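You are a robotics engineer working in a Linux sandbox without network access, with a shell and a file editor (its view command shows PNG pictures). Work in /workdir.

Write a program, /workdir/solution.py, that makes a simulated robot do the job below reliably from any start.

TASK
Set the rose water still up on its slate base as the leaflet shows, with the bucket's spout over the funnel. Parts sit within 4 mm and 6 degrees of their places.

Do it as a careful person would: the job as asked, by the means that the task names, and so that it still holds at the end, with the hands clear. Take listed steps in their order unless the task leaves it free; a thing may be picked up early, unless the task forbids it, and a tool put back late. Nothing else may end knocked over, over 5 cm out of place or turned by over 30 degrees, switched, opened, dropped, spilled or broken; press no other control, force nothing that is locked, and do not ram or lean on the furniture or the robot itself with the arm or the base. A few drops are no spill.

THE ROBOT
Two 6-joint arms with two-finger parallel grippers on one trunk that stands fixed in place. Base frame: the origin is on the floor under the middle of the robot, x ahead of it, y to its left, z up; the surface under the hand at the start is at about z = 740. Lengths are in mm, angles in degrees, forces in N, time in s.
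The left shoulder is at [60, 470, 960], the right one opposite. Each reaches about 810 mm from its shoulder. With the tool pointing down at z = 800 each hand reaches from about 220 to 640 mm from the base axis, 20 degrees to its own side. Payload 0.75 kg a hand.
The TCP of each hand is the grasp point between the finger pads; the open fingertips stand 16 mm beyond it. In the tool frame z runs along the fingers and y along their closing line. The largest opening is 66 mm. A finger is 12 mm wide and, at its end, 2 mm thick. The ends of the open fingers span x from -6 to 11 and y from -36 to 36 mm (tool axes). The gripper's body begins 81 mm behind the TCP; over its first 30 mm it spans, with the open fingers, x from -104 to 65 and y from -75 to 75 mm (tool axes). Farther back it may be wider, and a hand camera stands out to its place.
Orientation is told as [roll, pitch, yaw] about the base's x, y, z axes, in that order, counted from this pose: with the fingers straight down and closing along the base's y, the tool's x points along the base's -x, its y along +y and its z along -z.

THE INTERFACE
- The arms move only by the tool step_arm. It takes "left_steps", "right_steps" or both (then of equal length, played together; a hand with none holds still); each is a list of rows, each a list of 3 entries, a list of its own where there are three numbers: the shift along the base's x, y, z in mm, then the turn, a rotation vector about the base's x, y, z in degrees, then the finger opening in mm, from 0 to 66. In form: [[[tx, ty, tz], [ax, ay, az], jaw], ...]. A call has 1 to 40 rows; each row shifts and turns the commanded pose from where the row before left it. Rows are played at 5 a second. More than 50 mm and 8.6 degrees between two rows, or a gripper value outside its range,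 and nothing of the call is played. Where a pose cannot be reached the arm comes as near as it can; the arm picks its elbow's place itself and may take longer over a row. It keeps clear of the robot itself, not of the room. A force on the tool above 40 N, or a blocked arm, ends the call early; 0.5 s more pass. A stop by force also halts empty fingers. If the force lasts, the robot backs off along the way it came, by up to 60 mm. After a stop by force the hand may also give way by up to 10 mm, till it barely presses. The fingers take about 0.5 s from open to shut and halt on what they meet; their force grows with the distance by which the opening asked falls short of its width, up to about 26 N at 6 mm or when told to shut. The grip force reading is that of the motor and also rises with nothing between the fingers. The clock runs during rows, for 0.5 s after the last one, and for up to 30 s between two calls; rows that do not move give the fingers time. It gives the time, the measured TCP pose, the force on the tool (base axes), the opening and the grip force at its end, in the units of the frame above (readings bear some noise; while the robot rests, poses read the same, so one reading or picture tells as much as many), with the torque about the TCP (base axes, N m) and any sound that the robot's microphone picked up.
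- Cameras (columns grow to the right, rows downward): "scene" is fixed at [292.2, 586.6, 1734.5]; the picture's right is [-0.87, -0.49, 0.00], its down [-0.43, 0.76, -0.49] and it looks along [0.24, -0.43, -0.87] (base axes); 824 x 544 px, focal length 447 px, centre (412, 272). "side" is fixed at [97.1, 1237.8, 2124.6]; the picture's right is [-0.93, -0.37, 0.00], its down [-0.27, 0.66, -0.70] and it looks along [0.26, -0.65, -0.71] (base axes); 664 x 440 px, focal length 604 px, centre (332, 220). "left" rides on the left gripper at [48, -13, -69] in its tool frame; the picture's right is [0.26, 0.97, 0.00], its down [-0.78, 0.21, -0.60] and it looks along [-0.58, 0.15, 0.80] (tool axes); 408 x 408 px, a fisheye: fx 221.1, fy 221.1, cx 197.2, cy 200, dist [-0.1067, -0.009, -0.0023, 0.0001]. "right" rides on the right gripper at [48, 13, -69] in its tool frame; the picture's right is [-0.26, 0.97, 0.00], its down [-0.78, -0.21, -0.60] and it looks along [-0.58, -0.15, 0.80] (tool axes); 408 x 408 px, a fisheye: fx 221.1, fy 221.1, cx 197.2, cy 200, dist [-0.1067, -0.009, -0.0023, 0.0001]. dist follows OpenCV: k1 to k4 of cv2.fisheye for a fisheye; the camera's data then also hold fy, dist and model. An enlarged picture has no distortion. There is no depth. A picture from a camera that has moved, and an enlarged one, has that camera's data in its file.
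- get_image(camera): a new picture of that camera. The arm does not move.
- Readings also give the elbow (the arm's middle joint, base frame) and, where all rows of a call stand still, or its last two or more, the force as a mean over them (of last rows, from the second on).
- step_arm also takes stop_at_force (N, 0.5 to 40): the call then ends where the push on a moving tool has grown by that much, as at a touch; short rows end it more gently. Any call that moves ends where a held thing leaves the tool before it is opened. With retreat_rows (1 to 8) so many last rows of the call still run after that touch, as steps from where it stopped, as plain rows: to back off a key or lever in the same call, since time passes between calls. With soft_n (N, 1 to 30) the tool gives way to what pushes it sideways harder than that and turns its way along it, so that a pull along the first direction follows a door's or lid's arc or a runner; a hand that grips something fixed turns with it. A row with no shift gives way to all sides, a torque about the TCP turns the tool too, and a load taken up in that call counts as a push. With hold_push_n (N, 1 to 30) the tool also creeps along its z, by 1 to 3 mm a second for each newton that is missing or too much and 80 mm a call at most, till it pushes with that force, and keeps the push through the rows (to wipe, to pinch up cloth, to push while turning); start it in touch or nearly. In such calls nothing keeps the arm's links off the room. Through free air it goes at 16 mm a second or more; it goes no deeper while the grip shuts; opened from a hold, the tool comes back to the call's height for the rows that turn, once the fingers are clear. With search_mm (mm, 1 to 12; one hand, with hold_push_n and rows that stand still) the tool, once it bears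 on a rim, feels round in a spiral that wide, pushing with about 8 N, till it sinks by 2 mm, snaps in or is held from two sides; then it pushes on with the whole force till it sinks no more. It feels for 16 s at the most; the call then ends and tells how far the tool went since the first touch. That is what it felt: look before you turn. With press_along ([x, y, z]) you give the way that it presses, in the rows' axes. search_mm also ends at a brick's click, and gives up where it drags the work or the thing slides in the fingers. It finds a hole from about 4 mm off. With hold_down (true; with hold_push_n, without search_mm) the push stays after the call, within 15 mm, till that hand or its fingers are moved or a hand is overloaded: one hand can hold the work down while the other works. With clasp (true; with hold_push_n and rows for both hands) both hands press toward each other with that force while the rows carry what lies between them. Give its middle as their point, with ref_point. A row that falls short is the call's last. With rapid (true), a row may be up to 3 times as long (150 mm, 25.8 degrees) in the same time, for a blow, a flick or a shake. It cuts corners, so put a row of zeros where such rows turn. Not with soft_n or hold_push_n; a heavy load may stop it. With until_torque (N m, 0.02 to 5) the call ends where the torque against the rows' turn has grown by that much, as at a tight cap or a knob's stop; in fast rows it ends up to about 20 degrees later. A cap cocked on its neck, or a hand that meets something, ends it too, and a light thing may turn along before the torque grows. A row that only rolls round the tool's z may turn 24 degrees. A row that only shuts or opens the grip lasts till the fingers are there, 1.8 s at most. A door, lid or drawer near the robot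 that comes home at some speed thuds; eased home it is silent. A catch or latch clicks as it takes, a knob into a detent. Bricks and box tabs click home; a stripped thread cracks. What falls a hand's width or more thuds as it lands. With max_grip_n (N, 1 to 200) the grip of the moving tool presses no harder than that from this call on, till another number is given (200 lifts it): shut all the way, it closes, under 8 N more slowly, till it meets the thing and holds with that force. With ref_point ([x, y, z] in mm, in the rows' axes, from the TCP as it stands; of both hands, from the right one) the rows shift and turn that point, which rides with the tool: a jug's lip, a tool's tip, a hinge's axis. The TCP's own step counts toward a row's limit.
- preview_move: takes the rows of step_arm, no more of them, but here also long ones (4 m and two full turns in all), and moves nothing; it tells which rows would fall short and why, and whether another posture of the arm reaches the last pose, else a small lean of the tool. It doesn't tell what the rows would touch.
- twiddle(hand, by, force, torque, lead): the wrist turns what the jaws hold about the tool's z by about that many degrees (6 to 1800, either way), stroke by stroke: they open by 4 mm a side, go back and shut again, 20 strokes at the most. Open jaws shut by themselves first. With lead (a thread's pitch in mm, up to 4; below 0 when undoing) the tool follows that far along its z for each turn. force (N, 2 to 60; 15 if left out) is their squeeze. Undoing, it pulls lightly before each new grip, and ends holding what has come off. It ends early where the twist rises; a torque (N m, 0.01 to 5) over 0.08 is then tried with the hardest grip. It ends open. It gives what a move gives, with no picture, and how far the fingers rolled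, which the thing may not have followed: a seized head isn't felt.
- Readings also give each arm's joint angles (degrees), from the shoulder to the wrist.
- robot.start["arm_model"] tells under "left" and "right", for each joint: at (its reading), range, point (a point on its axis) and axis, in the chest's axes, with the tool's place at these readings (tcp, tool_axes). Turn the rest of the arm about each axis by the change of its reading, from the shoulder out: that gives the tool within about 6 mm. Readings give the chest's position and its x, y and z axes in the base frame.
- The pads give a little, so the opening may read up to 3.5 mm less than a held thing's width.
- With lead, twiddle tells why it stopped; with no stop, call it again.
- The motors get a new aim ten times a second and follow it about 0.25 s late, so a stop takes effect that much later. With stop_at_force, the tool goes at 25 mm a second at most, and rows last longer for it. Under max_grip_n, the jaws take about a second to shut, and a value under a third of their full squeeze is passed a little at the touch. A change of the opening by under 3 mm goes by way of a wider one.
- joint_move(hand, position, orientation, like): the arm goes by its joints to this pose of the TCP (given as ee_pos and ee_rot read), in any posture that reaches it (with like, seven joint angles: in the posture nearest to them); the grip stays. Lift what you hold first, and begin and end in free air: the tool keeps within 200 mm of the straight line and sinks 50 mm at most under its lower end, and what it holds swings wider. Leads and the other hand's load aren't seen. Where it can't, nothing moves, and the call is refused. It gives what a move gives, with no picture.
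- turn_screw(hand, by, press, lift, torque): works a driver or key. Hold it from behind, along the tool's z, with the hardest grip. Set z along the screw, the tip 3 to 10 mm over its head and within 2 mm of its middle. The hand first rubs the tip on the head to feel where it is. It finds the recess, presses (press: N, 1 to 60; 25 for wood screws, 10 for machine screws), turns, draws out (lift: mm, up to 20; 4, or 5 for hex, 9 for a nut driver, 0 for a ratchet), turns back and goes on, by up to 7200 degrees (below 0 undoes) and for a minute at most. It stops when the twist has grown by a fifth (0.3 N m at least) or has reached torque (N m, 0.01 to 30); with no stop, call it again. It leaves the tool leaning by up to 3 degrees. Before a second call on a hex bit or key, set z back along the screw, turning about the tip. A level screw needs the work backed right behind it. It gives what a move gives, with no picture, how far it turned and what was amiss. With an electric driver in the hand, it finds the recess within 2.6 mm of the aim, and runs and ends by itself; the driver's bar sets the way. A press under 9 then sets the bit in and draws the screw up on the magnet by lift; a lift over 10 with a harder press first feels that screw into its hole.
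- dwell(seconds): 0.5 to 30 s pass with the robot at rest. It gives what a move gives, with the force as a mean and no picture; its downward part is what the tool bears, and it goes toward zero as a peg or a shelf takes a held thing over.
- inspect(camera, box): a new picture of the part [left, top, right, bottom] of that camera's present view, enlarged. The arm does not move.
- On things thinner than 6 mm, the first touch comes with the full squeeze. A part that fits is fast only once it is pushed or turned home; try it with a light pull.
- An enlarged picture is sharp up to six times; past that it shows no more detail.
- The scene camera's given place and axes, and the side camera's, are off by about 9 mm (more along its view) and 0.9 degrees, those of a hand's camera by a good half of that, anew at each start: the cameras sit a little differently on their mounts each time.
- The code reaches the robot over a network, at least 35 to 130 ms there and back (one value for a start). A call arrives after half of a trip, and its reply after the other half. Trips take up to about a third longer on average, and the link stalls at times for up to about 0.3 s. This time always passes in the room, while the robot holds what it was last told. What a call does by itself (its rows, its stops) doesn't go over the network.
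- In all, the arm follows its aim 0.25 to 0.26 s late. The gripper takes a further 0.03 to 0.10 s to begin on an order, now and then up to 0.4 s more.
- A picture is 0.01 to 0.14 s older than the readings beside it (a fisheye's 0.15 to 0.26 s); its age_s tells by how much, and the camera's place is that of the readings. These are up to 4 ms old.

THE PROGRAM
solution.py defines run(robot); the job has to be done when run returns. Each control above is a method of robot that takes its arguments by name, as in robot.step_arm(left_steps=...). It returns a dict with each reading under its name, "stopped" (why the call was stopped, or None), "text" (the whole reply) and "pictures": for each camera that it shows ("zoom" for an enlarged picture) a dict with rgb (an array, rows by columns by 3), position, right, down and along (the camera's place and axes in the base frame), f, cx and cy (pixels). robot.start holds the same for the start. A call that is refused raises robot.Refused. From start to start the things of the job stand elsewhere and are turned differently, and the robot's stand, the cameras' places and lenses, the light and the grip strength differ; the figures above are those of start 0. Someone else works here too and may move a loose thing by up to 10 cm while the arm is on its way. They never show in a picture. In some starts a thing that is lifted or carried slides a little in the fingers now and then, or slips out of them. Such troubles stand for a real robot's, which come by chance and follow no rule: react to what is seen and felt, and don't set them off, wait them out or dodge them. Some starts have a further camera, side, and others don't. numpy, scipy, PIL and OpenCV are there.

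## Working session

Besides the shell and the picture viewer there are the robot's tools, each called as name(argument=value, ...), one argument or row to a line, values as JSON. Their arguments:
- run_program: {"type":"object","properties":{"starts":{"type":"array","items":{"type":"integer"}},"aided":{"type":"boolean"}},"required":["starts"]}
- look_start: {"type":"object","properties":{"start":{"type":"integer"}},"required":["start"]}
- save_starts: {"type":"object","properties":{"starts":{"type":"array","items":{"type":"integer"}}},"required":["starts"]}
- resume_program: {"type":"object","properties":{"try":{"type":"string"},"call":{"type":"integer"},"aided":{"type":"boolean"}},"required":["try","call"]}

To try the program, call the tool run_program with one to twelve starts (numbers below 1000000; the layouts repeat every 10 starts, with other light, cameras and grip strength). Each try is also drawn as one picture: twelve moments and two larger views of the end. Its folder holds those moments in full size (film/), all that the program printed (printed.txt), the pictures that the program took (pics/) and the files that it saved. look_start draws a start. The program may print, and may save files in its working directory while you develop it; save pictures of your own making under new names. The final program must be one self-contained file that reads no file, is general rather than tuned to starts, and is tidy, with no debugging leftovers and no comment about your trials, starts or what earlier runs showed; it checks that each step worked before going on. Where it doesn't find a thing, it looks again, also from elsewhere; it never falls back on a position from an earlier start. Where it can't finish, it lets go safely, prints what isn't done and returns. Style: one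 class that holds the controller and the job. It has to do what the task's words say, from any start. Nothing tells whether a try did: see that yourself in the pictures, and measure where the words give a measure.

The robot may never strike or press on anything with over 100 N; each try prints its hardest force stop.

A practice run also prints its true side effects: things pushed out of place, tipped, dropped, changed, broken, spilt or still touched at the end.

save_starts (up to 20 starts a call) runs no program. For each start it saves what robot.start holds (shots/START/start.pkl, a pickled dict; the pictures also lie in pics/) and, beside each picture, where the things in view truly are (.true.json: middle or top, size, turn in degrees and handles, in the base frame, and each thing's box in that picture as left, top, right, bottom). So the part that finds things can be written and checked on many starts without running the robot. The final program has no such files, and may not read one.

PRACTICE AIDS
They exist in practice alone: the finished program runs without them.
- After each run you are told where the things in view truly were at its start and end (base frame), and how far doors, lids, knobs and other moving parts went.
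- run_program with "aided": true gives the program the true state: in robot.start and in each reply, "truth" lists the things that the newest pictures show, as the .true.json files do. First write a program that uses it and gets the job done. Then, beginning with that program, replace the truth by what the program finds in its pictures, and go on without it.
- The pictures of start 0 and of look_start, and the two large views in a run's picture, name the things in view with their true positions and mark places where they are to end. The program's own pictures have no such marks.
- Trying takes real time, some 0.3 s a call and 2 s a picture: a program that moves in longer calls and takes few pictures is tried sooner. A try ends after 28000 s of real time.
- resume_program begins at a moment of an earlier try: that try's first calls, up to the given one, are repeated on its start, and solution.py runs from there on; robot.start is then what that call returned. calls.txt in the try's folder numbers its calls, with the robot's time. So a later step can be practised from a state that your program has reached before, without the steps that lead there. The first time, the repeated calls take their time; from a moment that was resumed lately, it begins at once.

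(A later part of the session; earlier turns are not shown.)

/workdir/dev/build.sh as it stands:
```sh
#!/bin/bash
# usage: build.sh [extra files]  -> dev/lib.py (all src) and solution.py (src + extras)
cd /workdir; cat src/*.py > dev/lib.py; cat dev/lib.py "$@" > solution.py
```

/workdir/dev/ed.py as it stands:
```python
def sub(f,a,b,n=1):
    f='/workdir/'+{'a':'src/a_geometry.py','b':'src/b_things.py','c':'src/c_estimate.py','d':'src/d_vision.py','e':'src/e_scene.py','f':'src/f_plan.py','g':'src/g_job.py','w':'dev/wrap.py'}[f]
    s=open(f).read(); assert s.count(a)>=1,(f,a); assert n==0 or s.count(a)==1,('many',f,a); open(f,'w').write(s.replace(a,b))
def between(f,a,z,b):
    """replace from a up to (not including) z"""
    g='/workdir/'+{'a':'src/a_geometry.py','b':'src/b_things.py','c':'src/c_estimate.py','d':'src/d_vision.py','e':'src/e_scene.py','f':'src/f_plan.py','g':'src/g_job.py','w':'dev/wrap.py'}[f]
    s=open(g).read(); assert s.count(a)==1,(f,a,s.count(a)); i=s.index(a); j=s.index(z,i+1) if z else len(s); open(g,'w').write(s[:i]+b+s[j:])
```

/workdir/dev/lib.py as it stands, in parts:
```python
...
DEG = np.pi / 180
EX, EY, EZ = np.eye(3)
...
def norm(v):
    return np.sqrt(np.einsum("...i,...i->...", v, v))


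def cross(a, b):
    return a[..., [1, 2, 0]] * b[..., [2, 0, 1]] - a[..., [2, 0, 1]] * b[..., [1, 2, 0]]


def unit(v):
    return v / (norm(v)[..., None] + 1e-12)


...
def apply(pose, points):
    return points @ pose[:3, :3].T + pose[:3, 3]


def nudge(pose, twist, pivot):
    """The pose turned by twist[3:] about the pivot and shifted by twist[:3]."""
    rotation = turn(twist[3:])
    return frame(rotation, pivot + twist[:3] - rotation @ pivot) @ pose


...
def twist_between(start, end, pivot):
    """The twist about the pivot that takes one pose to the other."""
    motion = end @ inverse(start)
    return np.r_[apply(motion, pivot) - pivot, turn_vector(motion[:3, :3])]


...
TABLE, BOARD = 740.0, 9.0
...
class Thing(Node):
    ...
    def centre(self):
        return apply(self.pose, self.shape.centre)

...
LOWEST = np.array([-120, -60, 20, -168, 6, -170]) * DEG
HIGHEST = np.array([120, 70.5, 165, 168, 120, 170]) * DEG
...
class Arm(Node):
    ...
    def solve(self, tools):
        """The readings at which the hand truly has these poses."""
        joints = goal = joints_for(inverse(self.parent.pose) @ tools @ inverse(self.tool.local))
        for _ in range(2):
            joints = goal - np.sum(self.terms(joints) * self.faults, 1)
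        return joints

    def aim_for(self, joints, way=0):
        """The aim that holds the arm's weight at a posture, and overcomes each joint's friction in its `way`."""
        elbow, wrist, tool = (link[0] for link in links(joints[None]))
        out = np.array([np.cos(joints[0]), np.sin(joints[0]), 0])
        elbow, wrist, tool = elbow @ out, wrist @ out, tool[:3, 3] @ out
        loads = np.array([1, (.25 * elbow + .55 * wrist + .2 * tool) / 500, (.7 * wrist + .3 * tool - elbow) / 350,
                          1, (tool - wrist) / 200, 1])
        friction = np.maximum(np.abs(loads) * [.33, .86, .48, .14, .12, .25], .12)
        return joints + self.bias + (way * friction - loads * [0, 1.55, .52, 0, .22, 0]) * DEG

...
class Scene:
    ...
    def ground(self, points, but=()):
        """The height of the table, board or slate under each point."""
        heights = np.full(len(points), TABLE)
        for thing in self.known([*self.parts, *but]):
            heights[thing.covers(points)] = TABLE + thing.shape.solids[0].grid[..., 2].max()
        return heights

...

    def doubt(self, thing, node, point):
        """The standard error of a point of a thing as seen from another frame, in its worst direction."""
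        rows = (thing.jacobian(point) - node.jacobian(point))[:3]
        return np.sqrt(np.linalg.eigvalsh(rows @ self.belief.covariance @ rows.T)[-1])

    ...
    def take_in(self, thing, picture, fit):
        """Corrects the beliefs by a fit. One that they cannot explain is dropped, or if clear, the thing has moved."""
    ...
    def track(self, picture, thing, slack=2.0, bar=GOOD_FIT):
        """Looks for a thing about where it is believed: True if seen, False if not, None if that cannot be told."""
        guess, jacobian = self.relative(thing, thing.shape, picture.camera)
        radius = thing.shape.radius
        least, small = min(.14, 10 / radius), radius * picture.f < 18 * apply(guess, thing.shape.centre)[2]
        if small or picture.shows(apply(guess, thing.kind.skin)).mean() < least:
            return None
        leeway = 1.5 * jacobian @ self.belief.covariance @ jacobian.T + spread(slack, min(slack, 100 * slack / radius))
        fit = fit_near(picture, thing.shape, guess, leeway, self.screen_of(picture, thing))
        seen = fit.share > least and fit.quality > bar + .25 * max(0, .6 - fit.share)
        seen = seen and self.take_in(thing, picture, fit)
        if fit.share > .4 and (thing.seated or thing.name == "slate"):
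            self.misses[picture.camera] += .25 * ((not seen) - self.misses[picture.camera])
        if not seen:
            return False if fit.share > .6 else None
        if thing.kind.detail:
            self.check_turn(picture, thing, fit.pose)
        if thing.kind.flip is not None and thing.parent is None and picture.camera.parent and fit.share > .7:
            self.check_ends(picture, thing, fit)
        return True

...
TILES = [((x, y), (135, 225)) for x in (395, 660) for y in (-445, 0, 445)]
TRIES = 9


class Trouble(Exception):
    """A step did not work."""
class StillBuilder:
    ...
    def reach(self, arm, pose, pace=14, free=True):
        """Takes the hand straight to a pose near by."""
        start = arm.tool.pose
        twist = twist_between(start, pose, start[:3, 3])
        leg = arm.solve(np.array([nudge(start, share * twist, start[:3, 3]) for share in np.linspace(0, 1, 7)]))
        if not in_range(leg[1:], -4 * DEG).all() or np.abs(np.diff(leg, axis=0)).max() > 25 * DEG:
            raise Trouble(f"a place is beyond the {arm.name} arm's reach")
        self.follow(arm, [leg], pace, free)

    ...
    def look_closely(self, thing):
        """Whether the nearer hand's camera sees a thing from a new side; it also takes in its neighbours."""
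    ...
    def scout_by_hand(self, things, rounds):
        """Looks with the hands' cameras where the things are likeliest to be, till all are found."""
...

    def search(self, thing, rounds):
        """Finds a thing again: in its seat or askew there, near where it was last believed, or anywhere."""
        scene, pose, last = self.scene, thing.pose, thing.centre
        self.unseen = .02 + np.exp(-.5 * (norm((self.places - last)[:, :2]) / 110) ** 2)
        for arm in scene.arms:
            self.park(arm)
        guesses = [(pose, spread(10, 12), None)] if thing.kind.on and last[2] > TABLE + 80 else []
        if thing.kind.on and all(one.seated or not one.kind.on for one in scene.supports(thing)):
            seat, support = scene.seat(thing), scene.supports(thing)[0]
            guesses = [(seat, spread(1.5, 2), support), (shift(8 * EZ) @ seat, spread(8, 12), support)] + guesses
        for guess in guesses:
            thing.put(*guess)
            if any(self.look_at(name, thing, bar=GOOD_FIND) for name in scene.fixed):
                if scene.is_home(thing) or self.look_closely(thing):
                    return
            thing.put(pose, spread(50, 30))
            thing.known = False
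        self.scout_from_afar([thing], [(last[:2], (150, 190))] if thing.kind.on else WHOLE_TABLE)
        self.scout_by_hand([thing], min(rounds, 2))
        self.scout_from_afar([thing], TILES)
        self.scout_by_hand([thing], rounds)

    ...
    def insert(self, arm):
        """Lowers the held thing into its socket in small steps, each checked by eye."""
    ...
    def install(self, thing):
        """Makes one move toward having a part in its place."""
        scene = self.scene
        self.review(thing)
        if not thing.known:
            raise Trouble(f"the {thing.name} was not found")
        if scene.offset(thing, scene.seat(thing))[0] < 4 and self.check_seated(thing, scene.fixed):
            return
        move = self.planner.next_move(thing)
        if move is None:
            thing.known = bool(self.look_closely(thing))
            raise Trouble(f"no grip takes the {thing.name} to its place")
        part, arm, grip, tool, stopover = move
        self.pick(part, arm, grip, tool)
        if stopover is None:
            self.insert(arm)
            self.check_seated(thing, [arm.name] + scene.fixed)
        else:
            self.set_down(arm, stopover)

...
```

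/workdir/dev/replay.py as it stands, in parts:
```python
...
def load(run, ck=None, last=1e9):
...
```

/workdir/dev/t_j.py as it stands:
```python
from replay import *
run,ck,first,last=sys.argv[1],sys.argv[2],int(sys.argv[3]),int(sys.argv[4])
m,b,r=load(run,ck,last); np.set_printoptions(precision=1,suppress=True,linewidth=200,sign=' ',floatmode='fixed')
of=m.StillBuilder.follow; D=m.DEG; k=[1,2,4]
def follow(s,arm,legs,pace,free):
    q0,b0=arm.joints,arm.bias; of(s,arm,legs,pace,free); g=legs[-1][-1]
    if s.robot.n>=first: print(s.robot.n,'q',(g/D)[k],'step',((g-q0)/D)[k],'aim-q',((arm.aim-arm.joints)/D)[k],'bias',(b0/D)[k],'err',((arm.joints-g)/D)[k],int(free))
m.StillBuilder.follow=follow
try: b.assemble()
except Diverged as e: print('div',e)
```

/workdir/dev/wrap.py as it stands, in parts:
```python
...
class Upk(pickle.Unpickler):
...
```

```bash
cd /workdir; grep -n -i -E 'sieve|basket|TROUBLE|CHECKPOINT' runs/023_start131/log.txt | sed -E 's/\| (slate|boiler|cooler|leaflet|burner|wick|stand|pot|column|dome|bottle|funnel|pillar|bucket|coil|pipe)[^|]*//g' | cut -c1-170 | head -90
```

```text
31:  36/  7   0020_scene  | basket + q0.55 s0.77 x3 d0.5
32:  36/  7 >> found basket L0 [438.2 248.2 780.2] tilt 7 q0.68 -> True 0.55
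35:  38/  7   0022_scene  | sieve - q0.31 s1.00
36:  38/  7 >> found sieve L0 [679.9 356.4 760.3] tilt 21 q0.51 -> False 0.51
37:  43/  8   0023_scene  | sieve - q0.30 s1.00
38:  43/  8 >> found sieve L0 [680.2 356.2 760.3] tilt 21 q0.51 -> False 0.51
41:  51/ 10   0025_scene  | sieve - q0.35 s1.00
42:  51/ 10 >> found sieve L1 [680.9 355.1 753.9] tilt 149 q0.65 -> False 0.65
46:  58/ 11   0028_side  | basket + q0.68 s0.79 x16 d0.7
47:  58/ 11   0029_side  | basket + q0.60 s0.80 x10 d0.7
54:  74/ 14   0035_scene  | basket + q0.67 s0.78 x4 d0.2
55:  75/ 14   0036_scene  | basket + q0.60 s0.82 x2 d0.1
60:  84/ 18   0041_side  | basket + q0.56 s0.88 x8 d0.8
61:  85/ 18   0042_side  | basket + q0.58 s0.79 x9 d0.6
67:  93/ 21   0047_side  | basket + q0.43 s1.00 x3 d0.1
85: 116/ 23   0062_left  | basket + q0.84 s0.80 x124 d19.8 
92: 124/ 25   0071_left  | basket + q0.68 s0.71 x25 d3.9
93: 124/ 25   0072_left  | sieve - q0.43 s1.00
94: 124/ 25 >> found sieve L2 [625.1  44.2 765.6] tilt 68 q0.63 -> False 0.63
98: 131/ 26   0076_right  | sieve ? q0.30 s0.55
99: 131/ 26 >> found sieve L1 [ 339.4 -347.6  752.6] tilt 122 q0.42 -> False 0.42
105: 144/ 28   0081_left  | basket + q0.56 s0.59 x7 d3.4
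134: 201/ 37   0106_left  | basket + q0.58 s0.60 x9 d1.9
135: 201/ 37   0107_left  | sieve + q0.41 s1.00 x10 d14.5
136: 201/ 37 >> found sieve L2 [522.1 364.5 773.5] tilt 79 q0.43 -> True 0.41
145: 201/ 37 sieve [ 83.4 136.8  10.6] tilt 89/0
147: 201/ 37 basket [-168.   175.3  -15.3] tilt 1/0
155: 201/ 37 >> CHECKPOINT burner call 107
156: 203/ 38   0108_scene  | sieve - q0.26 s1.00 | basket + q0.65 s0.72 x14 d0.2 
157: 204/ 38   0109_scene  | sieve - q0.06 s1.00
158: 204/ 38   0110_side  | sieve - q0.20 s1.00
161: 209/ 39   0113_scene  | basket + q0.73 s0.73 x14 d0.1 
163: 213/ 40   0114_side  | basket + q0.63 s0.71 x7 d0.2 
166: 214/ 40   0116_left  | basket ? q0.00 s0.00
167: 214/ 40   0117_left  | sieve ? q0.49 s0.11
168: 214/ 40 >> found sieve L1 [520.2 447.7 757.1] tilt 112 q0.48 -> False 0.48
174: 229/ 43   0123_scene  | basket + q0.74 s0.73 x16 d0.0
175: 230/ 43   0124_scene  | basket + q0.72 s0.73 x16 d0.0
180: 241/ 47   0129_side  | basket + q0.61 s0.72 x13 d0.0
181: 241/ 48   0130_side  | basket + q0.58 s0.71 x8 d0.0
187: 253/ 52   0135_left  | basket + q0.66 s0.27 x15 d2.1
189: 254/ 52   0138_left  | sieve + q0.50 s1.00 x16 d0.3
190: 254/ 52 >> found sieve L0 [627.3  53.3 753.6] tilt 0 q0.64 -> True 0.50
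225: 287/ 56 >> CHECKPOINT wick call 161
226: 288/ 56   0162_scene  | sieve + q0.48 s1.00 x51 d11.6 | basket + q0.73 s0.67 x14 d0.0 
251: 313/ 58 >> CHECKPOINT wick2 call 183
252: 314/ 59   0184_scene  | basket + q0.64 s0.70 x11 d0.0 
291: 346/ 61 >> CHECKPOINT stand call 210
292: 348/ 61   0211_scene  | sieve + q0.46 s1.00 x2 d0.4 | basket + q0.75 s0.72 x20 d0.0 
329: 378/ 64 >> CHECKPOINT pot call 233
330: 380/ 64   0234_scene  | sieve + q0.52 s1.00 x4 d1.5 | basket + q0.72 s0.72 x13 d0.0 
380: 416/ 67 >> CHECKPOINT sieve call 266
381: 418/ 68   0267_scene  | basket + q0.52 s0.72 x1 d0.0 
382: 418/ 68 planned sieve ('sieve', None)
384: 418/ 68 >> PICK sieve left width 12 tilt 60 cost 2.4 at [636.3  57.3 759. ] q [ -42.4   63.9   58.2   92.7   22.9 -100.5]
388: 426/ 68   0271_left  | sieve + q0.34 s1.00 x15 d18.2
393: 431/ 69   0273_left  | sieve + q0.33 s1.00 x5 d1.6
394: 431/ 69   0278_left  | sieve + q0.34 s0.91 x2 d1.4
397: 436/ 69   0280_left  | sieve - q0.32 s0.90 
399: 438/ 69   0281_left  | sieve - q0.31 s0.91
400: 438/ 69   0282_left  | sieve - q0.32 s0.91
401: 439/ 69   0283_left  | sieve - q0.28 s0.92
402: 440/ 69   0284_left  | sieve - q0.34 s0.91
403: 440/ 69   0285_left  | sieve - q0.27 s0.91
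404: 441/ 69   0286_left  | sieve - q0.18 s0.75
405: 442/ 69   0287_left  | sieve - q0.12 s0.74
406: 442/ 69   0288_left  | sieve - q0.11 s0.72
407: 443/ 69   0289_left  | sieve ? q0.16 s0.57
408: 443/ 69   0290_left  | sieve - q0.09 s0.61
409: 443/ 69 >> TROUBLE the sieve was not seen in the hand
411: 449/ 70   0292_left  | sieve - q0.32 s0.91
412: 450/ 70   0293_left  | sieve - q0.34 s0.91
413: 450/ 70   0294_left  | sieve - q0.34 s0.91
414: 451/ 70   0295_left  | sieve - q0.22 s0.91
415: 452/ 70   0296_left  | sieve - q0.29 s0.91
416: 452/ 70   0297_left  | sieve - q0.13 s0.79
417: 453/ 70   0298_left  | sieve - q0.16 s0.68
418: 453/ 70   0299_left  | sieve - q0.13 s0.70
419: 454/ 70   0300_left  | sieve ? q0.23 s0.59
420: 455/ 70   0301_left  | sieve - q0.09 s0.82
421: 455/ 70   0302_scene  | sieve ? q0.55 s0.09
422: 455/ 70   0303_side  | sieve ? q0.55 s0.09
423: 455/ 70 >> TROUBLE the sieve was not seen in the hand
427: 468/ 71   0306_left  | sieve + q0.34 s0.91 x0 d0.6
428: 468/ 71   0308_left  | sieve - q0.28 s0.81
429: 469/ 71   0309_left  | sieve - q0.26 s0.82
430: 469/ 71   0310_left  | sieve - q0.32 s0.79
431: 470/ 71   0311_left  | sieve - q0.26 s0.81
432: 471/ 71   0312_left  | sieve - q0.27 s0.83
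433: 471/ 71   0313_left  | sieve - q0.09 s0.67
```

```bash
cd /workdir/dev; export OMP_NUM_THREADS=1 OPENBLAS_NUM_THREADS=1; cat > t_sunk.py <<'E'
from replay import *
m,b,r=load('023_start120','burner')
import glob
rows=[]
for f in sorted(glob.glob('/workdir/runs/02[0-3]_*/ck_*.pkl')):
    try:
        u=m.Upk(open(f,'rb')); u.robot=b.robot; n,d=u.load()
    except Exception as e: print('skip',f,e); continue
    s=d['scene']
    for t in s.parts:
        if t.known and t.parent is None and not t.seated:
            p=m.apply(t.pose,t.kind.skin); rows.append((round(float((p[:,2]-s.ground(p)).min()),1),t.name,f.split('runs/')[1]))
rows.sort(); print(len(rows)); seen=set()
for r in rows[:400]+rows[::-1][:200]:
    k=(r[1],r[2].split('/')[0])
    if k not in seen and abs(r[0])>3: seen.add(k); print(r)
E
python t_sunk.py; python t_j.py 023_start121 bottle 350 437 | cut -c1-200 | head -70
```

```text
2855
(-32.2, 'basket', '023_start131/ck_sieve9.pkl')
(-19.8, 'sieve', '023_start125/ck_sieve6.pkl')
(-17.3, 'bucket', '023_start132/ck_burner.pkl')
(-5.8, 'coil', '023_start132/ck_burner.pkl')
(-4.9, 'pipe', '021_start103/ck_burner.pkl')
(102.1, 'sieve', '021_start105/ck_sieve2.pkl')
(73.3, 'funnel', '020_start97/ck_bottle2.pkl')
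(9.8, 'sieve', '023_start131/ck_burner.pkl')
(8.6, 'pillar', '023_start132/ck_pillar.pkl')
350 q [ 40.3  91.2  95.8] step [ 1.7  1.3 -2.6] aim-q [-0.5  0.1  0.2] bias [-0.1  0.2  0.0] err [-0.1  0.1 -0.2] 1
351 q [ 41.4  91.8  94.2] step [ 1.2  0.5 -1.4] aim-q [-0.8  0.3 -0.1] bias [-0.1  0.2  0.1] err [ 0.2 -0.2  0.2] 0
353 q [ 37.6  92.0  97.7] step [-4.0  0.1  3.0] aim-q [-2.1 -0.1  0.5] bias [-0.1  0.2  0.1] err [ 0.2 -0.0 -0.2] 1
356 q [ 66.9  30.6  20.9] step [ 29.2 -61.4 -76.7] aim-q [-1.0 -0.9 -0.5] bias [-0.1  0.2  0.1] err [ 0.1  0.1  0.4] 1
360 q [ 68.2  32.0  18.0] step [ 1.2  1.4 -3.3] aim-q [-0.9 -0.5 -0.4] bias [-0.2  0.2  0.0] err [-0.1  0.6  0.1] 1
364 q [ 68.2  32.0  18.2] step [ 0.1 -0.7  0.2] aim-q [-1.3 -0.4 -0.6] bias [-0.1 -0.1 -0.0] err [ 0.3 -0.7  0.6] 1
368 q [ 69.7  31.5  17.7] step [ 1.1  0.2 -1.1] aim-q [-0.8 -0.2 -0.5] bias [-0.2  0.2 -0.2] err [-0.2  0.2  0.0] 0
370 q [ 70.7  30.4  18.4] step [ 1.2 -1.3  0.7] aim-q [-0.3 -0.6 -0.6] bias [-0.2  0.2 -0.2] err [-0.7 -0.2  0.4] 0
372 q [ 71.7  29.2  19.2] step [ 1.8 -1.0  0.5] aim-q [ 0.7 -2.4  1.7] bias [-0.2  0.2 -0.2] err [-1.7  1.6 -2.0] 0
374 q [ 69.3  29.9  20.7] step [-0.7 -0.9  3.4] aim-q [-2.4 -1.4 -0.1] bias [-0.2  0.2 -0.2] err [-0.6  0.6 -0.2] 1
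378 q [ 69.6  29.4  21.1] step [ 0.9 -1.1  0.6] aim-q [-0.8 -1.5 -0.1] bias [-0.0 -0.0 -0.1] err [-0.0  0.5 -0.1] 1
382 q [ 69.8  29.1  21.5] step [ 0.3 -0.8  0.5] aim-q [-0.5 -1.2 -0.1] bias [-0.0 -0.2 -0.1] err [-0.3  0.0 -0.1] 1
386 q [ 71.2  28.7  21.0] step [ 1.7 -0.4 -0.4] aim-q [ 0.7 -2.1  0.6] bias [ 0.1 -0.2 -0.1] err [-1.4  0.9 -1.0] 0
388 q [ 69.9  29.2  21.6] step [ 0.0 -0.4  1.6] aim-q [-1.2 -1.9  0.3] bias [ 0.1 -0.2 -0.1] err [-0.2  0.7 -0.4] 1
392 q [ 71.4  28.4  21.5] step [ 1.7 -1.4  0.3] aim-q [ 0.8 -2.7  0.8] bias [ 0.1 -0.5  0.1] err [-1.4  1.2 -0.8] 0
394 q [ 69.9  29.2  21.8] step [-0.1 -0.5  1.1] aim-q [-1.5 -1.3  0.3] bias [ 0.1 -0.5  0.1] err [-0.4 -0.1 -0.3] 1
398 q [ 70.2  28.7  22.6] step [ 0.6 -0.3  1.0] aim-q [ 0.1 -1.1 -0.4] bias [ 0.3 -0.4  0.2] err [-0.6 -0.3  0.5] 1
402 q [ 70.3  28.5  22.9] step [ 0.7  0.1 -0.2] aim-q [ 0.3 -1.7  0.4] bias [ 0.5 -0.3 -0.0] err [-0.6  1.2 -0.7] 1
406 q [ 71.7  28.2  22.3] step [ 1.9 -1.6  0.1] aim-q [ 1.7 -2.9 -0.0] bias [ 0.7 -0.6  0.2] err [-1.8  1.3  0.2] 0
408 q [ 70.2  28.9  22.7] step [ 0.4 -0.6  0.2] aim-q [ 0.3 -2.3 -0.1] bias [ 0.7 -0.6  0.2] err [-0.4  0.7  0.3] 1
412 q [ 70.2  28.9  22.7] step [ 0.4 -0.7 -0.3] aim-q [ 0.6 -2.9  0.0] bias [ 0.8 -0.9  0.1] err [-0.5  1.0 -0.2] 1
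416 q [ 70.3  28.7  23.0] step [ 0.6 -1.2  0.5] aim-q [ 0.8 -2.5 -0.3] bias [ 1.0 -1.2  0.2] err [-0.5  0.3  0.4] 1
420 q [ 71.9  27.8  22.9] step [ 2.1 -1.2 -0.5] aim-q [ 2.4 -4.4  1.1] bias [ 1.2 -1.3  0.1] err [-2.0  2.0 -1.4] 0
422 q [ 70.5  28.3  23.5] step [ 0.6 -1.6  1.9] aim-q [ 1.4 -3.6  0.5] bias [ 1.2 -1.3  0.1] err [-1.0  1.3 -0.5] 1
426 q [ 72.0  27.6  23.3] step [ 2.5 -2.0  0.4] aim-q [ 2.8 -5.2  1.3] bias [ 1.5 -1.7  0.2] err [-2.0  2.5 -1.2] 0
428 q [ 70.6  28.2  23.7] step [ 0.6 -1.9  1.6] aim-q [ 1.6 -4.6  1.1] bias [ 1.5 -1.7  0.2] err [-0.8  1.9 -0.9] 1
432 q [ 70.8  28.0  24.0] step [ 0.9 -2.2  1.1] aim-q [ 2.2 -4.3  0.8] bias [ 1.8 -2.0  0.6] err [-1.2  1.3 -0.3] 1
436 q [ 71.1  27.3  24.7] step [ 1.5 -1.9  1.0] aim-q [ 2.7 -4.9  1.2] bias [ 2.0 -2.0  0.7] err [-1.4  1.9 -0.6] 1
the bottle does not go in
437 q [ 68.5  29.1  25.1] step [-1.2 -0.2  1.0] aim-q [-0.2 -4.1  0.9] bias [ 2.0 -2.0  0.9] err [-0.5  1.1 -0.1] 1
div (438, 'step_arm')
```

```bash
cd /workdir; grep -E 'PICK|TROUBLE|CHECKPOINT|in hand|planned' runs/023_start121/log.txt | sed -n '/CHECKPOINT bottle/,/CHECKPOINT pillar/p' | cut -c1-190; grep -h -E 'PICK' runs/02[013]_*/log.txt | python -c "
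import sys,re,collections
c=collections.Counter()
for l in sys.stdin:
    q=[float(x) for x in l.split(' q [')[1].strip(' ]\n').split()]
    if q[1]>66: print(l.split('>> ')[1].strip()[:150])
"; grep -n -E 'bucket' runs/023_start132/log.txt | sed -E 's/\| (slate|boiler|cooler|leaflet|burner|wick|stand|pot|column|dome|bottle|funnel|pillar|sieve|basket|coil|pipe)[^|]*//g' | head -20 | cut -c1-150
```

```text
 491/ 47 >> CHECKPOINT bottle call 343
 493/ 48 planned bottle ('bottle', None)
 493/ 48 >> PICK bottle right width 17.6 tilt 60 cost 3.0 at [ 405.2 -361.9  795.1] q [ 39.1  41.2  92.6 -39.8  93.2 147.8]
 507/ 49 >> in hand: shift [ 2.   0.  -1.4] turn [ 0.3  0.7 -0.2] width 17.5
 615/ 58 >> TROUBLE the bottle does not go in
 651/ 60 >> CHECKPOINT bottle2 call 463
 653/ 61 planned bottle ('bottle', None)
 653/ 61 >> PICK bottle right width 17.6 tilt 60 cost 3.0 at [430.4   1.2 786.2] q [ 69.   56.3  62.7 -66.8  67.6 112.9]
 663/ 61 >> in hand: shift [ 2.2  0.2 -1.5] turn [-0.1  0.5  0.2] width 17.4
 693/ 64 >> CHECKPOINT funnel call 496
 694/ 64 planned funnel ('funnel', None)
 694/ 64 >> PICK funnel right width 44 tilt 60 cost 0.0 at [ 698.6 -316.5  761.5] q [   3.6   56.3   73.5   94.3   34.  -118.4]
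 706/ 64 >> in hand: shift [-1.5  0.  -0.5] turn [-0.2 -0.3  0.8] width 42.8
 723/ 65 >> TROUBLE a place is beyond the right arm's reach
 755/ 68 >> CHECKPOINT funnel2 call 547
 757/ 68 planned funnel ('funnel', None)
 757/ 68 >> PICK funnel right width 44 tilt 60 cost 0.0 at [430.9   1.7 761.6] q [  44.2   46.3   96.8  128.6   29.9 -146.9]
 768/ 68 >> in hand: shift [ 0.2  0.1 -1.6] turn [ 0.3  0.  -0. ] width 42.6
 799/ 71 >> CHECKPOINT pillar call 585
PICK bottle right width 44 tilt 135 cost 6.6 at [684.7 -92.5 762.5] q [31.9 68.4 41.8 -4.  23.8 24.6]
PICK basket right width 12 tilt 60 cost 2.4 at [407.  191.8 778.3] q [ 66.2  67.   44.1 -59.3  21.   70.4]
33:  57/ 13   0021_scene  | bucket + q0.73 s0.57 x5 d7.4
34:  57/ 13 >> found bucket L1 [ 307.5 -516.4  769.9] tilt 90 q0.68 -> True 0.73
35:  62/ 13   0022_side  | bucket + q0.60 s0.50 x16 d9.3
47:  80/ 17   0031_scene  | bucket + q0.67 s0.50 x3 d0.5
55: 101/ 25   0038_side  | bucket + q0.62 s0.72 x5 d1.3
62: 112/ 30   0044_side  | bucket + q0.62 s0.75 x1 d0.1 
93: 146/ 33   0072_right  | bucket + q0.71 s0.75 x26 d6.3
111: 146/ 33 bucket [ 1.3  5.5 -3.3] tilt 91/90
119: 155/ 36   0077_scene  | bucket + q0.64 s0.87 x18 d4.3 
156: 183/ 39   0101_scene  | bucket + q0.65 s0.87 x3 d0.9 
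196: 216/ 41   0128_scene  | bucket + q0.70 s0.62 x5 d0.1 
236: 253/ 45   0153_scene  | bucket + q0.70 s0.62 x2 d0.1 
303: 304/ 49   0196_scene  | bucket + q0.72 s0.62 x1 d0.0 
353: 355/ 54   0230_scene  | bucket + q0.63 s0.94 x0 d0.1 
391: 389/ 56   0254_scene  | bucket + q0.72 s0.62 x1 d0.0 
435: 429/ 59   0284_scene  | bucket + q0.72 s0.61 x1 d0.0 
475: 468/ 61   0311_scene  | bucket + q0.72 s0.61 x1 d0.0 
523: 517/ 64   0344_scene  | bucket + q0.67 s0.94 x6 d0.1 
564: 560/ 67   0370_scene  | bucket + q0.66 s0.92 x6 d0.1 
613: 607/ 70 >> CHECKPOINT bucket call 401
```

```bash
cd /workdir/dev; cat t_lamp.py; echo ------; cat t_rand.py; echo -----; cat t_j.py
```

```text
from replay import *
m,b,r=load('021_start100','burner'); globals().update({k:v for k,v in m.__dict__.items() if not k.startswith('__') and k not in('run','load')})
for l in map(int,sys.argv[1:]):
  for side in (440,2000):
    m.LAMP_SIDE=side
    u=m.Upk(open(f'/workdir/runs/021_start10{l}/ck_bottle.pkl','rb')); u.robot=None; d=u.load()[1]; sc,pl=d['scene'],d['planner']; out=[]
    for a in sc.arms: a.joints=pl.rest_posture(a); a.absorb(np.zeros(18))
    for t in sc.parts[8:]:
        note=''
        for hop in range(7):
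            p=pl.next_move(t)
            if p is None: note+='NONE'; break
            part,p=p[0],p[1:]; note+=('<%s>'%part.name[:4] if part is not t else '')+p[0].name[0]+'%d'%round(p[1].tilt/DEG)+'t'*(p[1].rise>0)
            if p[3] is None: break
            note+=','; part.put(p[3],spread(1,1))
        out.append(t.name[:4]+' '+note); t.put(sc.seat(t),spread(1,1)); t.seated=True
    print(l,side,round(sc.things['cooler board'].centre[1]),sc.things['cooler board'].known,' | '.join(out),flush=True)
------
# t_rand.py first last : plans whole jobs on random layouts with perfect execution
from replay import *
import time
m,b,r=load('017_start80','burner'); globals().update({k:v for k,v in m.__dict__.items() if not k.startswith('__') and k not in('run','load')})
def layout(seed):
    g=np.random.default_rng(seed); u=m.Upk(open(f'/workdir/runs/017_start8{seed%10}/ck_burner.pkl','rb')); u.robot=None; d=u.load()[1]; sc,pl=d['scene'],d['planner']
    pl.open=set()
    for t in sc.things.values(): t.tried=[]
    for t in sc.parts: t.known=False
    sl=sc.things['slate']; base=sl.pose
    for _ in range(99):
        p=shift(np.r_[g.uniform(-20,20,2),0])@base@frame(turn(EZ*(g.uniform(-8,8)+180*g.integers(2))*DEG))
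        rs=[min(norm(apply(p,EX*x)[:2]-[60,s*470]) for s in(1,-1)) for x in(-92,28,100)]
        if rs[0]<735 and rs[2]<780: sl.put(p,spread(1,1)); break
    for k in g.permutation(14):
        t=sc.parts[k]
        for _ in range(3000):
            xy=np.array([g.uniform(285,780),g.uniform(-170,600) if k<8 else g.uniform(-645,30)])
            if min(norm(xy-[60,s*470]) for s in(1,-1))>735: continue
            rests=t.kind.rests(int(g.random()<.12 or False) * (t.name!='sieve')); rests=rests or t.kind.rests(0)
            if t.name=='pipe': rests=[frame(about('ZX',[g.uniform(0,7),90*DEG]),(0,0,6))] if g.random()<.3 else rests
            p=shift(np.r_[xy,740])@frame(turn(EZ*g.uniform(0,7)))@rests[g.integers(len(rests))]
            P=apply(p,t.kind.skin); h=sc.ground(P)
            if h.max()>750 or P[:,0].min()<262: continue
            p=shift(EZ*(h.max()-740))@p; P=apply(p,t.kind.skin)
            if all(cdist(P[:,:2],apply(o.pose,o.kind.skin if 'board' not in o.name else o.kind.skin[o.kind.skin[:,2]>10])[:,:2]).min()>(24 if o.kind.on or o is sl else 10 if o.name=='leaflet' else 2) for o in sc.known()) and sc.things['leaflet'].shape.distance(apply(inverse(sc.things['leaflet'].pose),P)).min()>5 and not(abs(apply(inverse(sc.things['leaflet'].pose),P)[:,0]).min()<260 and apply(inverse(sc.things['leaflet'].pose),P)[:,1].max()>20): break
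        t.put(p,spread(1,1))
    for a in sc.arms: a.joints=pl.rest_posture(a); a.absorb(np.zeros(18))
    return sc,pl
if __name__=='__main__':
  for seed in (range(int(sys.argv[1]),int(sys.argv[2])) if sys.argv[1]!='-' else map(int,sys.argv[2:])):
    sc,pl=layout(seed); out=[]; t0=time.time()
    for t in sc.parts:
        note=''; c=t.centre.round().astype(int); tilt=np.degrees(np.arccos(min(1,t.pose[2,2])))
        for hop in range(7):
            p=pl.next_move(t)
            if p is None:
                note+='NONE'
                seat=[np.isfinite(pl.rate_goal(grips_for(t.kind,k),t,sc.seat(t),t.kind.depth+HOVER)).any() for k in(False,True)]
                note+='(seat)' if not any(seat) else ''
                break
            part,p=p[0],p[1:]; note+='<%s>'%part.name[:4] if part is not t else ''
            note+='t'*(p[1].rise>0)
            if p[3] is None: break
            note+='s' if p[3][2,2]>.9 else 'l'; part.put(p[3],spread(1,1))
        else: note+='LOOP'
        if note and note not in('s',): out.append('%s %s'%(t.name[:4],note)+(' %s t%.0f'%(c[:2],tilt) if note!=note.lower() else ''))
        t.put(sc.seat(t),spread(1,1)); t.seated=True
    sl=sc.things['slate'].pose
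    print(seed,'%.0fs'%(time.time()-t0),sl[:2,3].astype(int),round(np.degrees(np.arctan2(sl[1,0],sl[0,0]))),', '.join(out),flush=True)
-----
from replay import *
run,ck,first,last=sys.argv[1],sys.argv[2],int(sys.argv[3]),int(sys.argv[4])
m,b,r=load(run,ck,last); np.set_printoptions(precision=1,suppress=True,linewidth=200,sign=' ',floatmode='fixed')
of=m.StillBuilder.follow; D=m.DEG; k=[1,2,4]
def follow(s,arm,legs,pace,free):
    q0,b0=arm.joints,arm.bias; of(s,arm,legs,pace,free); g=legs[-1][-1]
    if s.robot.n>=first: print(s.robot.n,'q',(g/D)[k],'step',((g-q0)/D)[k],'aim-q',((arm.aim-arm.joints)/D)[k],'bias',(b0/D)[k],'err',((arm.joints-g)/D)[k],int(free))
m.StillBuilder.follow=follow
try: b.assemble()
except Diverged as e: print('div',e)
```

```bash
cd /workdir; grep -n -i -E 'sieve|TROUBLE|CHECKPOINT' runs/023_start125/log.txt | sed -E 's/\| (slate|boiler|cooler|leaflet|burner|wick|stand|pot|column|dome|bottle|funnel|pillar|bucket|coil|pipe|basket)[^|]*//g' | cut -c1-150 | sed -n '1,200p' | awk 'NR<14 || NR>24' | head -90
```

```text
39:  40/  9   0024_scene  | sieve + q0.54 s0.80 x4 d1.8
40:  40/  9 >> found sieve L1 [478.9 279.9 764.1] tilt 118 q0.55 -> True 0.54
43:  46/ 10   0027_side  | sieve - q0.19 s0.86 
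49:  63/ 13   0033_scene  | sieve + q0.57 s0.86 x11 d1.7 
90: 114/ 18 sieve [4.  3.  1.2] tilt 120/0
101: 114/ 18 >> CHECKPOINT burner call 62
102: 118/ 19   0063_scene  | sieve + q0.51 s0.88 x3 d0.4 
137: 154/ 23 >> CHECKPOINT wick call 86
138: 156/ 23   0087_scene  | sieve + q0.49 s0.91 x1 d0.2 
152: 168/ 24 >> TROUBLE the wick holder cannot be put in as it lies in the hand
153: 168/ 24 >> TROUBLE the wick holder cannot be set down as it lies in the hand
154: 168/ 24 >> TROUBLE the wick holder cannot be set down as it lies in the hand
155: 168/ 24 >> TROUBLE the wick holder cannot be set down as it lies in the hand
180: 181/ 25 >> CHECKPOINT wick2 call 109
181: 183/ 25   0110_scene  | sieve + q0.48 s0.88 x1 d0.1 
190: 191/ 27 >> TROUBLE the wick holder is not where it was
196: 197/ 27 >> CHECKPOINT wick3 call 120
197: 199/ 27   0121_scene  | sieve + q0.56 s0.87 x5 d0.5 
201: 203/ 28   0125_scene  | sieve + q0.54 s0.89 x3 d0.4 
226: 239/ 32 >> CHECKPOINT wick4 call 145
227: 241/ 32   0146_scene  | sieve + q0.51 s0.89 x1 d0.2 
264: 271/ 34 >> CHECKPOINT stand call 170
265: 273/ 34   0171_scene  | sieve + q0.57 s0.88 x4 d0.4 
304: 305/ 37 >> CHECKPOINT pot call 194
305: 308/ 37   0195_scene  | sieve + q0.53 s0.92 x3 d0.3 
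344: 340/ 40 >> CHECKPOINT sieve call 219
345: 342/ 40   0220_scene  | sieve + q0.54 s0.90 x2 d0.3 
346: 344/ 42 planned sieve ('sieve', None)
348: 344/ 42 >> PICK sieve left width 12 tilt 80 cost 5.4 at [483.1 277.1 764.2] q [-34.5  63.3  49.6  20.3 100.   28.7]
350: 349/ 42   0223_left  | sieve - q0.06 s0.95 
351: 349/ 42   0224_left  | sieve - q0.05 s1.00
352: 349/ 42 >> TROUBLE the sieve is not where it was
361: 356/ 43 >> CHECKPOINT sieve2 call 231
364: 361/ 43   0234_scene  | sieve ? q0.22 s0.49
365: 361/ 43   0235_side  | sieve ? q0.13 s0.26
366: 362/ 43   0236_scene  | sieve - q0.31 s1.00
367: 363/ 44   0237_side  | sieve - q0.11 s0.68
369: 364/ 44   0239_scene  | sieve + q0.61 s1.00 x38 d5.7
370: 364/ 44 >> found sieve L2 [479.6 285.7 758.4] tilt 175 q0.57 -> True 0.61
371: 368/ 46 planned sieve NOTHING
373: 372/ 47   0241_left  | sieve + q0.66 s1.00 x7 d13.0 
374: 372/ 47 >> TROUBLE no grip takes the sieve to its place
383: 381/ 47 >> CHECKPOINT sieve3 call 248
384: 383/ 48   0249_scene  | sieve + q0.58 s1.00 x3 d0.3 
385: 387/ 50 planned sieve NOTHING
388: 390/ 50   0252_left  | sieve + q0.57 s0.88 x34 d4.5 
389: 390/ 50 >> TROUBLE no grip takes the sieve to its place
398: 397/ 51 >> CHECKPOINT sieve4 call 259
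399: 399/ 51   0260_scene  | sieve + q0.63 s1.00 x7 d5.3 
400: 401/ 54 planned sieve NOTHING
403: 406/ 54   0263_left  | sieve + q0.54 s1.00 x10 d1.4
404: 406/ 54 >> TROUBLE no grip takes the sieve to its place
413: 414/ 55 >> CHECKPOINT sieve5 call 270
414: 416/ 55   0271_scene  | sieve + q0.60 s1.00 x4 d0.3 
415: 421/ 58 planned sieve NOTHING
418: 425/ 58   0274_left  | sieve + q0.49 s0.78 x12 d0.3 
419: 425/ 58 >> TROUBLE no grip takes the sieve to its place
428: 432/ 59 >> CHECKPOINT sieve6 call 281
429: 434/ 59   0282_scene  | sieve + q0.59 s1.00 x2 d0.1 
430: 437/ 62 planned sieve NOTHING
433: 441/ 62   0285_left  | sieve + q0.67 s0.78 x17 d0.0
434: 441/ 62 >> TROUBLE no grip takes the sieve to its place
443: 449/ 63 >> CHECKPOINT sieve7 call 292
444: 451/ 63   0293_scene  | sieve + q0.60 s1.00 x2 d0.1 
445: 455/ 66 planned sieve NOTHING
448: 458/ 66   0296_left  | sieve + q0.54 s0.86 x8 d0.1 
449: 458/ 66 >> TROUBLE no grip takes the sieve to its place
458: 464/ 67 >> CHECKPOINT sieve8 call 303
459: 466/ 67   0304_scene  | sieve + q0.60 s1.00 x1 d0.1 
460: 469/ 70 planned sieve NOTHING
463: 474/ 70   0307_left  | sieve + q0.50 s0.92 x12 d0.2 
464: 474/ 70 >> TROUBLE no grip takes the sieve to its place
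473: 482/ 70 >> CHECKPOINT sieve9 call 314
474: 484/ 71   0315_scene  | sieve + q0.59 s1.00 x1 d0.2 
475: 487/ 73 planned sieve NOTHING
478: 492/ 74   0318_left  | sieve + q0.64 s1.00 x7 d0.0 
479: 492/ 74 >> TROUBLE no grip takes the sieve to its place
```

```bash
cd /workdir/dev; export OMP_NUM_THREADS=1 OPENBLAS_NUM_THREADS=1
cat > /tmp/e2.py <<'E'
import sys; sys.path.insert(0,'/workdir/dev')
from ed import *
sub('e','''    def doubt(self, thing, node, point):
''','''    def is_sunk(self, thing):
        """Whether a loose part is believed so deep in the ground that something else must have been taken for it."""
        points = apply(thing.pose, thing.kind.core.point[::9])
        return thing in self.parts and thing.parent is None and points[:, 2].min() < self.ground(points).min() - 13

    def doubt(self, thing, node, point):
''')
sub('e','''        seen = seen and self.take_in(thing, picture, fit)
''','''        seen = seen and self.take_in(thing, picture, fit) and not self.is_sunk(thing)
''')
sub('c','''    def aim_for(self, joints, way=0):
''','''    def within_reach(self, tool):
        """The hand's pose, leant a little about the foot of what it holds if the arm is too short for it."""
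        pivot = (tool @ self.held.local if self.held else tool)[:3, 3]
        lean = np.r_[0, 0, 0, unit(cross(pivot - self.shoulder[:3, 3], EZ))]
        tools = np.array([nudge(tool, angle * lean, pivot) for angle in np.linspace(0, 4 * DEG, 17)])
        _, shoulder, elbow = self.solve(tools).T[:3]
        return tools[np.argmax(np.minimum(HIGHEST[1] - shoulder, elbow - LOWEST[2]).clip(None, DEG))]

    def aim_for(self, joints, way=0):
''')
sub('g','''        twist = twist_between(start, pose, start[:3, 3])
        leg =''','''        twist = twist_between(start, arm.within_reach(pose), start[:3, 3])
        leg =''')
sub('g','''    def search(self, thing, rounds):
''','''    def forget(self, thing):
        """Gives up the belief in a thing; searches will begin near where it was."""
        self.unseen = .02 + np.exp(-.5 * (norm((self.places - thing.centre)[:, :2]) / 110) ** 2)
        thing.known = False

    def search(self, thing, rounds):
''')
sub('g','''        self.unseen = .02 + np.exp(-.5 * (norm((self.places - last)[:, :2]) / 110) ** 2)
''','''        self.forget(thing)
''')
sub('g','''            thing.known = bool(self.look_closely(thing))
            raise Trouble(f"no grip''','''            if not self.look_closely(thing) or thing.centre[2] < LOOSE_TOP:
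                self.forget(thing)
                self.scout_by_hand([thing], 1)
            raise Trouble(f"no grip''')
sub('g','last[2] > TABLE + 80','last[2] > LOOSE_TOP')
sub('g','''TRIES = 9
''','''LOOSE_TOP = TABLE + 80      # no part that rests on table, board or slate has its middle higher
TRIES = 9
''')
E
python /tmp/e2.py; cd /workdir; dev/build.sh dev/wrap.py; cat dev/conf.json; awk 'length>120' dev/lib.py; df -h /workdir | tail -1; sed -n '137,226p' runs/023_start125/log.txt | cut -c1-200
```

```text
{"limit":3600}
/dev/vda        252G  9.8G   72G  13% /
 154/ 23 >> CHECKPOINT wick call 86
 156/ 23   0087_scene  | stand + q0.74 s1.00 x0 d0.0 | pot + q0.76 s1.00 x1 d0.0 | sieve + q0.49 s0.91 x1 d0.2 | column + q0.69 s1.00 x0 d0.0 | basket + q0.65 s1.00 x1 d0.1 | dome + q0.73 s1.00 x0 d0.
 157/ 24 planned wick holder ('wick holder', None)
 157/ 24   0088_scene  | slate + q0.71 s0.87 x0 d0.0 | bottle + q0.69 s1.00 x2 d0.1 | funnel + q0.70 s1.00 x0 d0.0 | pillar + q0.83 s1.00 x0 d0.0 | bucket + q0.74 s0.65 x0 d0.0 | coil + q0.79 s1.00 x0
 157/ 24 >> PICK wick holder left width 16 tilt -60 cost 2.4 at [356.6 362.6 748.1] q [ -34.5   18.6  143.    82.5   21.2 -136.1]
 160/ 24 #89 l rows 31 pos [306.7 345.3 847.7] F [ 2.  -1.7 -0.3] w 31.7  
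 162/ 24 #91 l rows 12 pos [330.8 354.4 790.1] F [-3.2  1.   2.2] w 31.7  
 163/ 24   0090_left  | wick ho + q0.63 s1.00 x17 d0.1
 164/ 24 #93 l rows 9 pos [340.9 358.  769.8] F [-2.   1.7  2.2] w 31.7  
 164/ 24 #94 l rows 7 pos [344.9 359.6 760.1] F [-9.6  2.2 11.9] w 30.7  
 166/ 24 #95 l rows 8 pos [347.9 358.6 760.2] F [-1.8 -0.4  2.3] w 14.7  
 167/ 24 #96 l rows 9 pos [347.8 358.4 791.3] F [ 2.2 -1.  -2.6] w 14.7  
 168/ 24   0092_left  | wick ho + q0.68 s1.00 x9 d0.2
 168/ 24   0097_left  | wick ho + q0.72 s0.74 x5 d1.8
 168/ 24 >> in hand: shift [-1.4  0.1  1.1] turn [-1.  -1.6 -1.3] width 14.7
 168/ 24 >> TROUBLE the wick holder cannot be put in as it lies in the hand
 168/ 24 >> TROUBLE the wick holder cannot be set down as it lies in the hand
 168/ 24 >> TROUBLE the wick holder cannot be set down as it lies in the hand
 168/ 24 >> TROUBLE the wick holder cannot be set down as it lies in the hand
 168/ 24 >> TROUBLE the wick holder cannot be set down as it lies in the hand
 168/ 24 >> TROUBLE the wick holder cannot be set down as it lies in the hand
 168/ 24 >> TROUBLE the wick holder cannot be set down as it lies in the hand
 168/ 24 >> TROUBLE the wick holder cannot be set down as it lies in the hand
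 168/ 24 >> TROUBLE the wick holder cannot be set down as it lies in the hand
 168/ 24 >> TROUBLE the wick holder cannot be set down as it lies in the hand
 168/ 24 >> TROUBLE the wick holder cannot be set down as it lies in the hand
 168/ 24 >> TROUBLE the wick holder cannot be set down as it lies in the hand
 168/ 24 >> TROUBLE the wick holder cannot be set down as it lies in the hand
 168/ 24 >> TROUBLE the wick holder cannot be set down as it lies in the hand
 168/ 24 >> TROUBLE the wick holder cannot be set down as it lies in the hand
 169/ 24 #98 l rows 5 pos [346.3 358.3 784.7] F [-0.3 -0.8  0.9] w 14.7  
 172/ 24 #100 l rows 8 pos [346.2 359.8 766.9] F [-0.2 -1.3  1.3] w 14.7  
 172/ 24   0099_left  | wick ho + q0.73 s0.75 x1 d0.3
 173/ 24 #102 l rows 6 pos [344.1 359.8 760.1] F [-2.7  1.7  4.2] w 14.7  
 175/ 24 #103 l rows 6 pos [343.7 361.  760.1] F [-6.7  3.9 10.5] w 30.6  
 176/ 24 #104 l rows 10 pos [323.5 351.9 799.3] F [ 1.3 -2.2 -1.3] w 31.6  
 176/ 24   0101_left  | wick ho + q0.75 s0.73 x1 d0.2
 179/ 24 #106 l rows 32 pos [ 111.6  216.7 1037.8] F [-0.5 -0.7 -1.2] w 31.6  
 180/ 24   0105_left  | wick ho + q0.67 s1.00 x2 d1.7
 180/ 25   0107_scene  | slate + q0.61 s0.93 x2 d0.0
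 181/ 25   0108_side  | slate + q0.67 s0.51 x1 d0.0
 181/ 25   0109_scene  | burner + q0.80 s0.81 x0 d0.1
 181/ 25 >> STILL burn 0.7/0.1/0.2
 181/ 25 >> CHECKPOINT wick2 call 109
 183/ 25   0110_scene  | stand + q0.74 s1.00 x0 d0.0 | pot + q0.76 s1.00 x1 d0.0 | sieve + q0.48 s0.88 x1 d0.1 | column + q0.68 s1.00 x0 d0.0 | basket + q0.63 s1.00 x1 d0.0 | dome + q0.73 s1.00 x0 d0.
 185/ 26 planned wick holder ('wick holder', None)
 185/ 26   0111_scene  | slate + q0.73 s0.93 x0 d0.0 | bottle + q0.70 s1.00 x1 d0.0 | funnel + q0.68 s1.00 x0 d0.0 | pillar + q0.83 s1.00 x0 d0.0 | bucket + q0.72 s0.96 x0 d0.0 | coil + q0.79 s1.00 x0
 185/ 26 >> PICK wick holder left width 16 tilt -60 cost 5.4 at [355.2 362.8 747.8] q [ -39.    21.1  144.7   96.5   28.3 -155.7]
 187/ 26 #112 l rows 29 pos [327.9 355.8 852.6] F [ 0.7 -0.5  2.4] w 27.8  
 190/ 27 #114 l rows 13 pos [339.8 357.7 790.6] F [-0.1 -1.5  1.6] w 27.8  
 190/ 27   0113_left  | wick ho + q0.63 s1.00 x1 d0.3
 191/ 27   0115_left  | wick ho - q0.01 s1.00
 191/ 27   0116_left  | wick ho - q0.02 s0.89
 191/ 27 >> TROUBLE the wick holder is not where it was
 194/ 27 #117 l rows 36 pos [ 113.4  216.8 1036.9] F [ 0.   1.2 -2.4] w 27.8  
 196/ 27   0118_scene  | slate + q0.63 s0.93 x2 d0.0
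 197/ 27   0119_side  | slate + q0.66 s0.52 x1 d0.0
 197/ 27   0120_scene  | burner + q0.79 s0.82 x0 d0.0
 197/ 27 >> STILL burn 0.7/0.2/0.2
 197/ 27 >> CHECKPOINT wick3 call 120
 199/ 27   0121_scene  | stand + q0.77 s1.00 x0 d0.0 | pot + q0.73 s1.00 x1 d0.0 | sieve + q0.56 s0.87 x5 d0.5 | column + q0.59 s1.00 x0 d0.0 | basket + q0.75 s1.00 x1 d0.1 | dome + q0.78 s1.00 x0 d0.
 200/ 28   0122_scene  | slate + q0.72 s0.93 x1 d0.0 | bottle + q0.68 s1.00 x2 d0.0 | funnel + q0.73 s1.00 x0 d0.0 | pillar + q0.84 s1.00 x0 d0.0 | bucket + q0.71 s1.00 x0 d0.0 | coil + q0.79 s1.00 x0
 200/ 28   0123_scene  | wick ho ? q0.17 s0.51
 201/ 28   0124_scene  | wick ho - q0.11 s1.00
 203/ 28   0125_scene  | boiler  + q0.81 s0.89 x0 d0.0 | leaflet + q0.92 s0.35 x0 d0.1 | pot + q0.72 s1.00 x1 d0.0 | sieve + q0.54 s0.89 x3 d0.4 | column + q0.63 s1.00 x0 d0.0
 203/ 28   0126_scene  | wick ho + q0.58 s1.00 x1 d0.2
 203/ 28 >> found wick holder L1 [373.9 417.  748. ] tilt 87 q0.49 -> True 0.58
 207/ 31 planned wick holder ('wick holder', array([377.8, 214.3, 756.8]))
 207/ 31 >> PICK wick holder left width 16 tilt -105 cost 4.2 at [373.8 417.2 747.9] q [  -1.8   18.7  138.9  -53.2   16.  -114.7]
 212/ 31 #127 l rows 40 pos [346.8 364.2 879.7] F [ 0.6 -0.2  2.3] w 27.8  
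 214/ 31 #128 l rows 11 pos [360.3 426.4 851.5] F [-0.1 -0.8  1.6] w 27.8  
 216/ 31 #130 l rows 11 pos [365.  421.7 789. ] F [-2.  -0.6  1.8] w 27.8  
 217/ 31   0129_left  | wick ho + q0.61 s1.00 x2 d0.3 | column + q0.75 s0.25 x22 d0.7
 218/ 31 #132 l rows 7 pos [365.1 418.4 769.3] F [-2.5  0.   1.2] w 27.8  
 219/ 31 #133 l rows 7 pos [366.2 417.5 759.2] F [-8.   2.4 10.9] w 27.3  
 220/ 31 #134 l rows 8 pos [369.7 418.  758.7] F [-3.   0.2  4.2] w 14.3  
 222/ 31 #135 l rows 9 pos [369.3 417.6 790.2] F [ 0.5 -0.2 -2. ] w 14.3  
 223/ 31   0131_left  | wick ho + q0.64 s1.00 x1 d0.1
 223/ 31   0136_left  | wick ho + q0.65 s0.76 x0 d0.5
 223/ 31 >> in hand: shift [-1.9  0.1  0.4] turn [-0.  -1.  -0.1] width 14.3
 228/ 32 #137 l rows 40 pos [354.4 393.1 818.3] F [-2.4  1.1  1. ] w 14.3  
 232/ 32 #138 l rows 28 pos [385.3 222.8 791.7] F [-3.2  1.1  0.1] w 14.3  
 234/ 32 #140 l rows 8 pos [387.6 222.7 775.8] F [0.3 0.1 2.1] w 14.3  
 235/ 32   0139_left  | wick ho + q0.59 s0.76 x0 d0.3
 236/ 32 #142 l rows 6 pos [386.2 222.9 768.3] F [-0.2  1.   1.7] w 14.3  
 237/ 32 #143 l rows 6 pos [385.2 223.7 767.9] F [-0.9  1.7  0.6] w 28.4  
 238/ 32 #144 l rows 10 pos [379.9 223.1 812.5] F [-0.5  0.1 -2.1] w 28.4  
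 239/ 32   0141_left  | wick ho + q0.57 s0.76 x0 d0.1
 239/ 32   0145_left  | wick ho + q0.59 s1.00 x0 d0.7
 239/ 32 >> CHECKPOINT wick4 call 145
```

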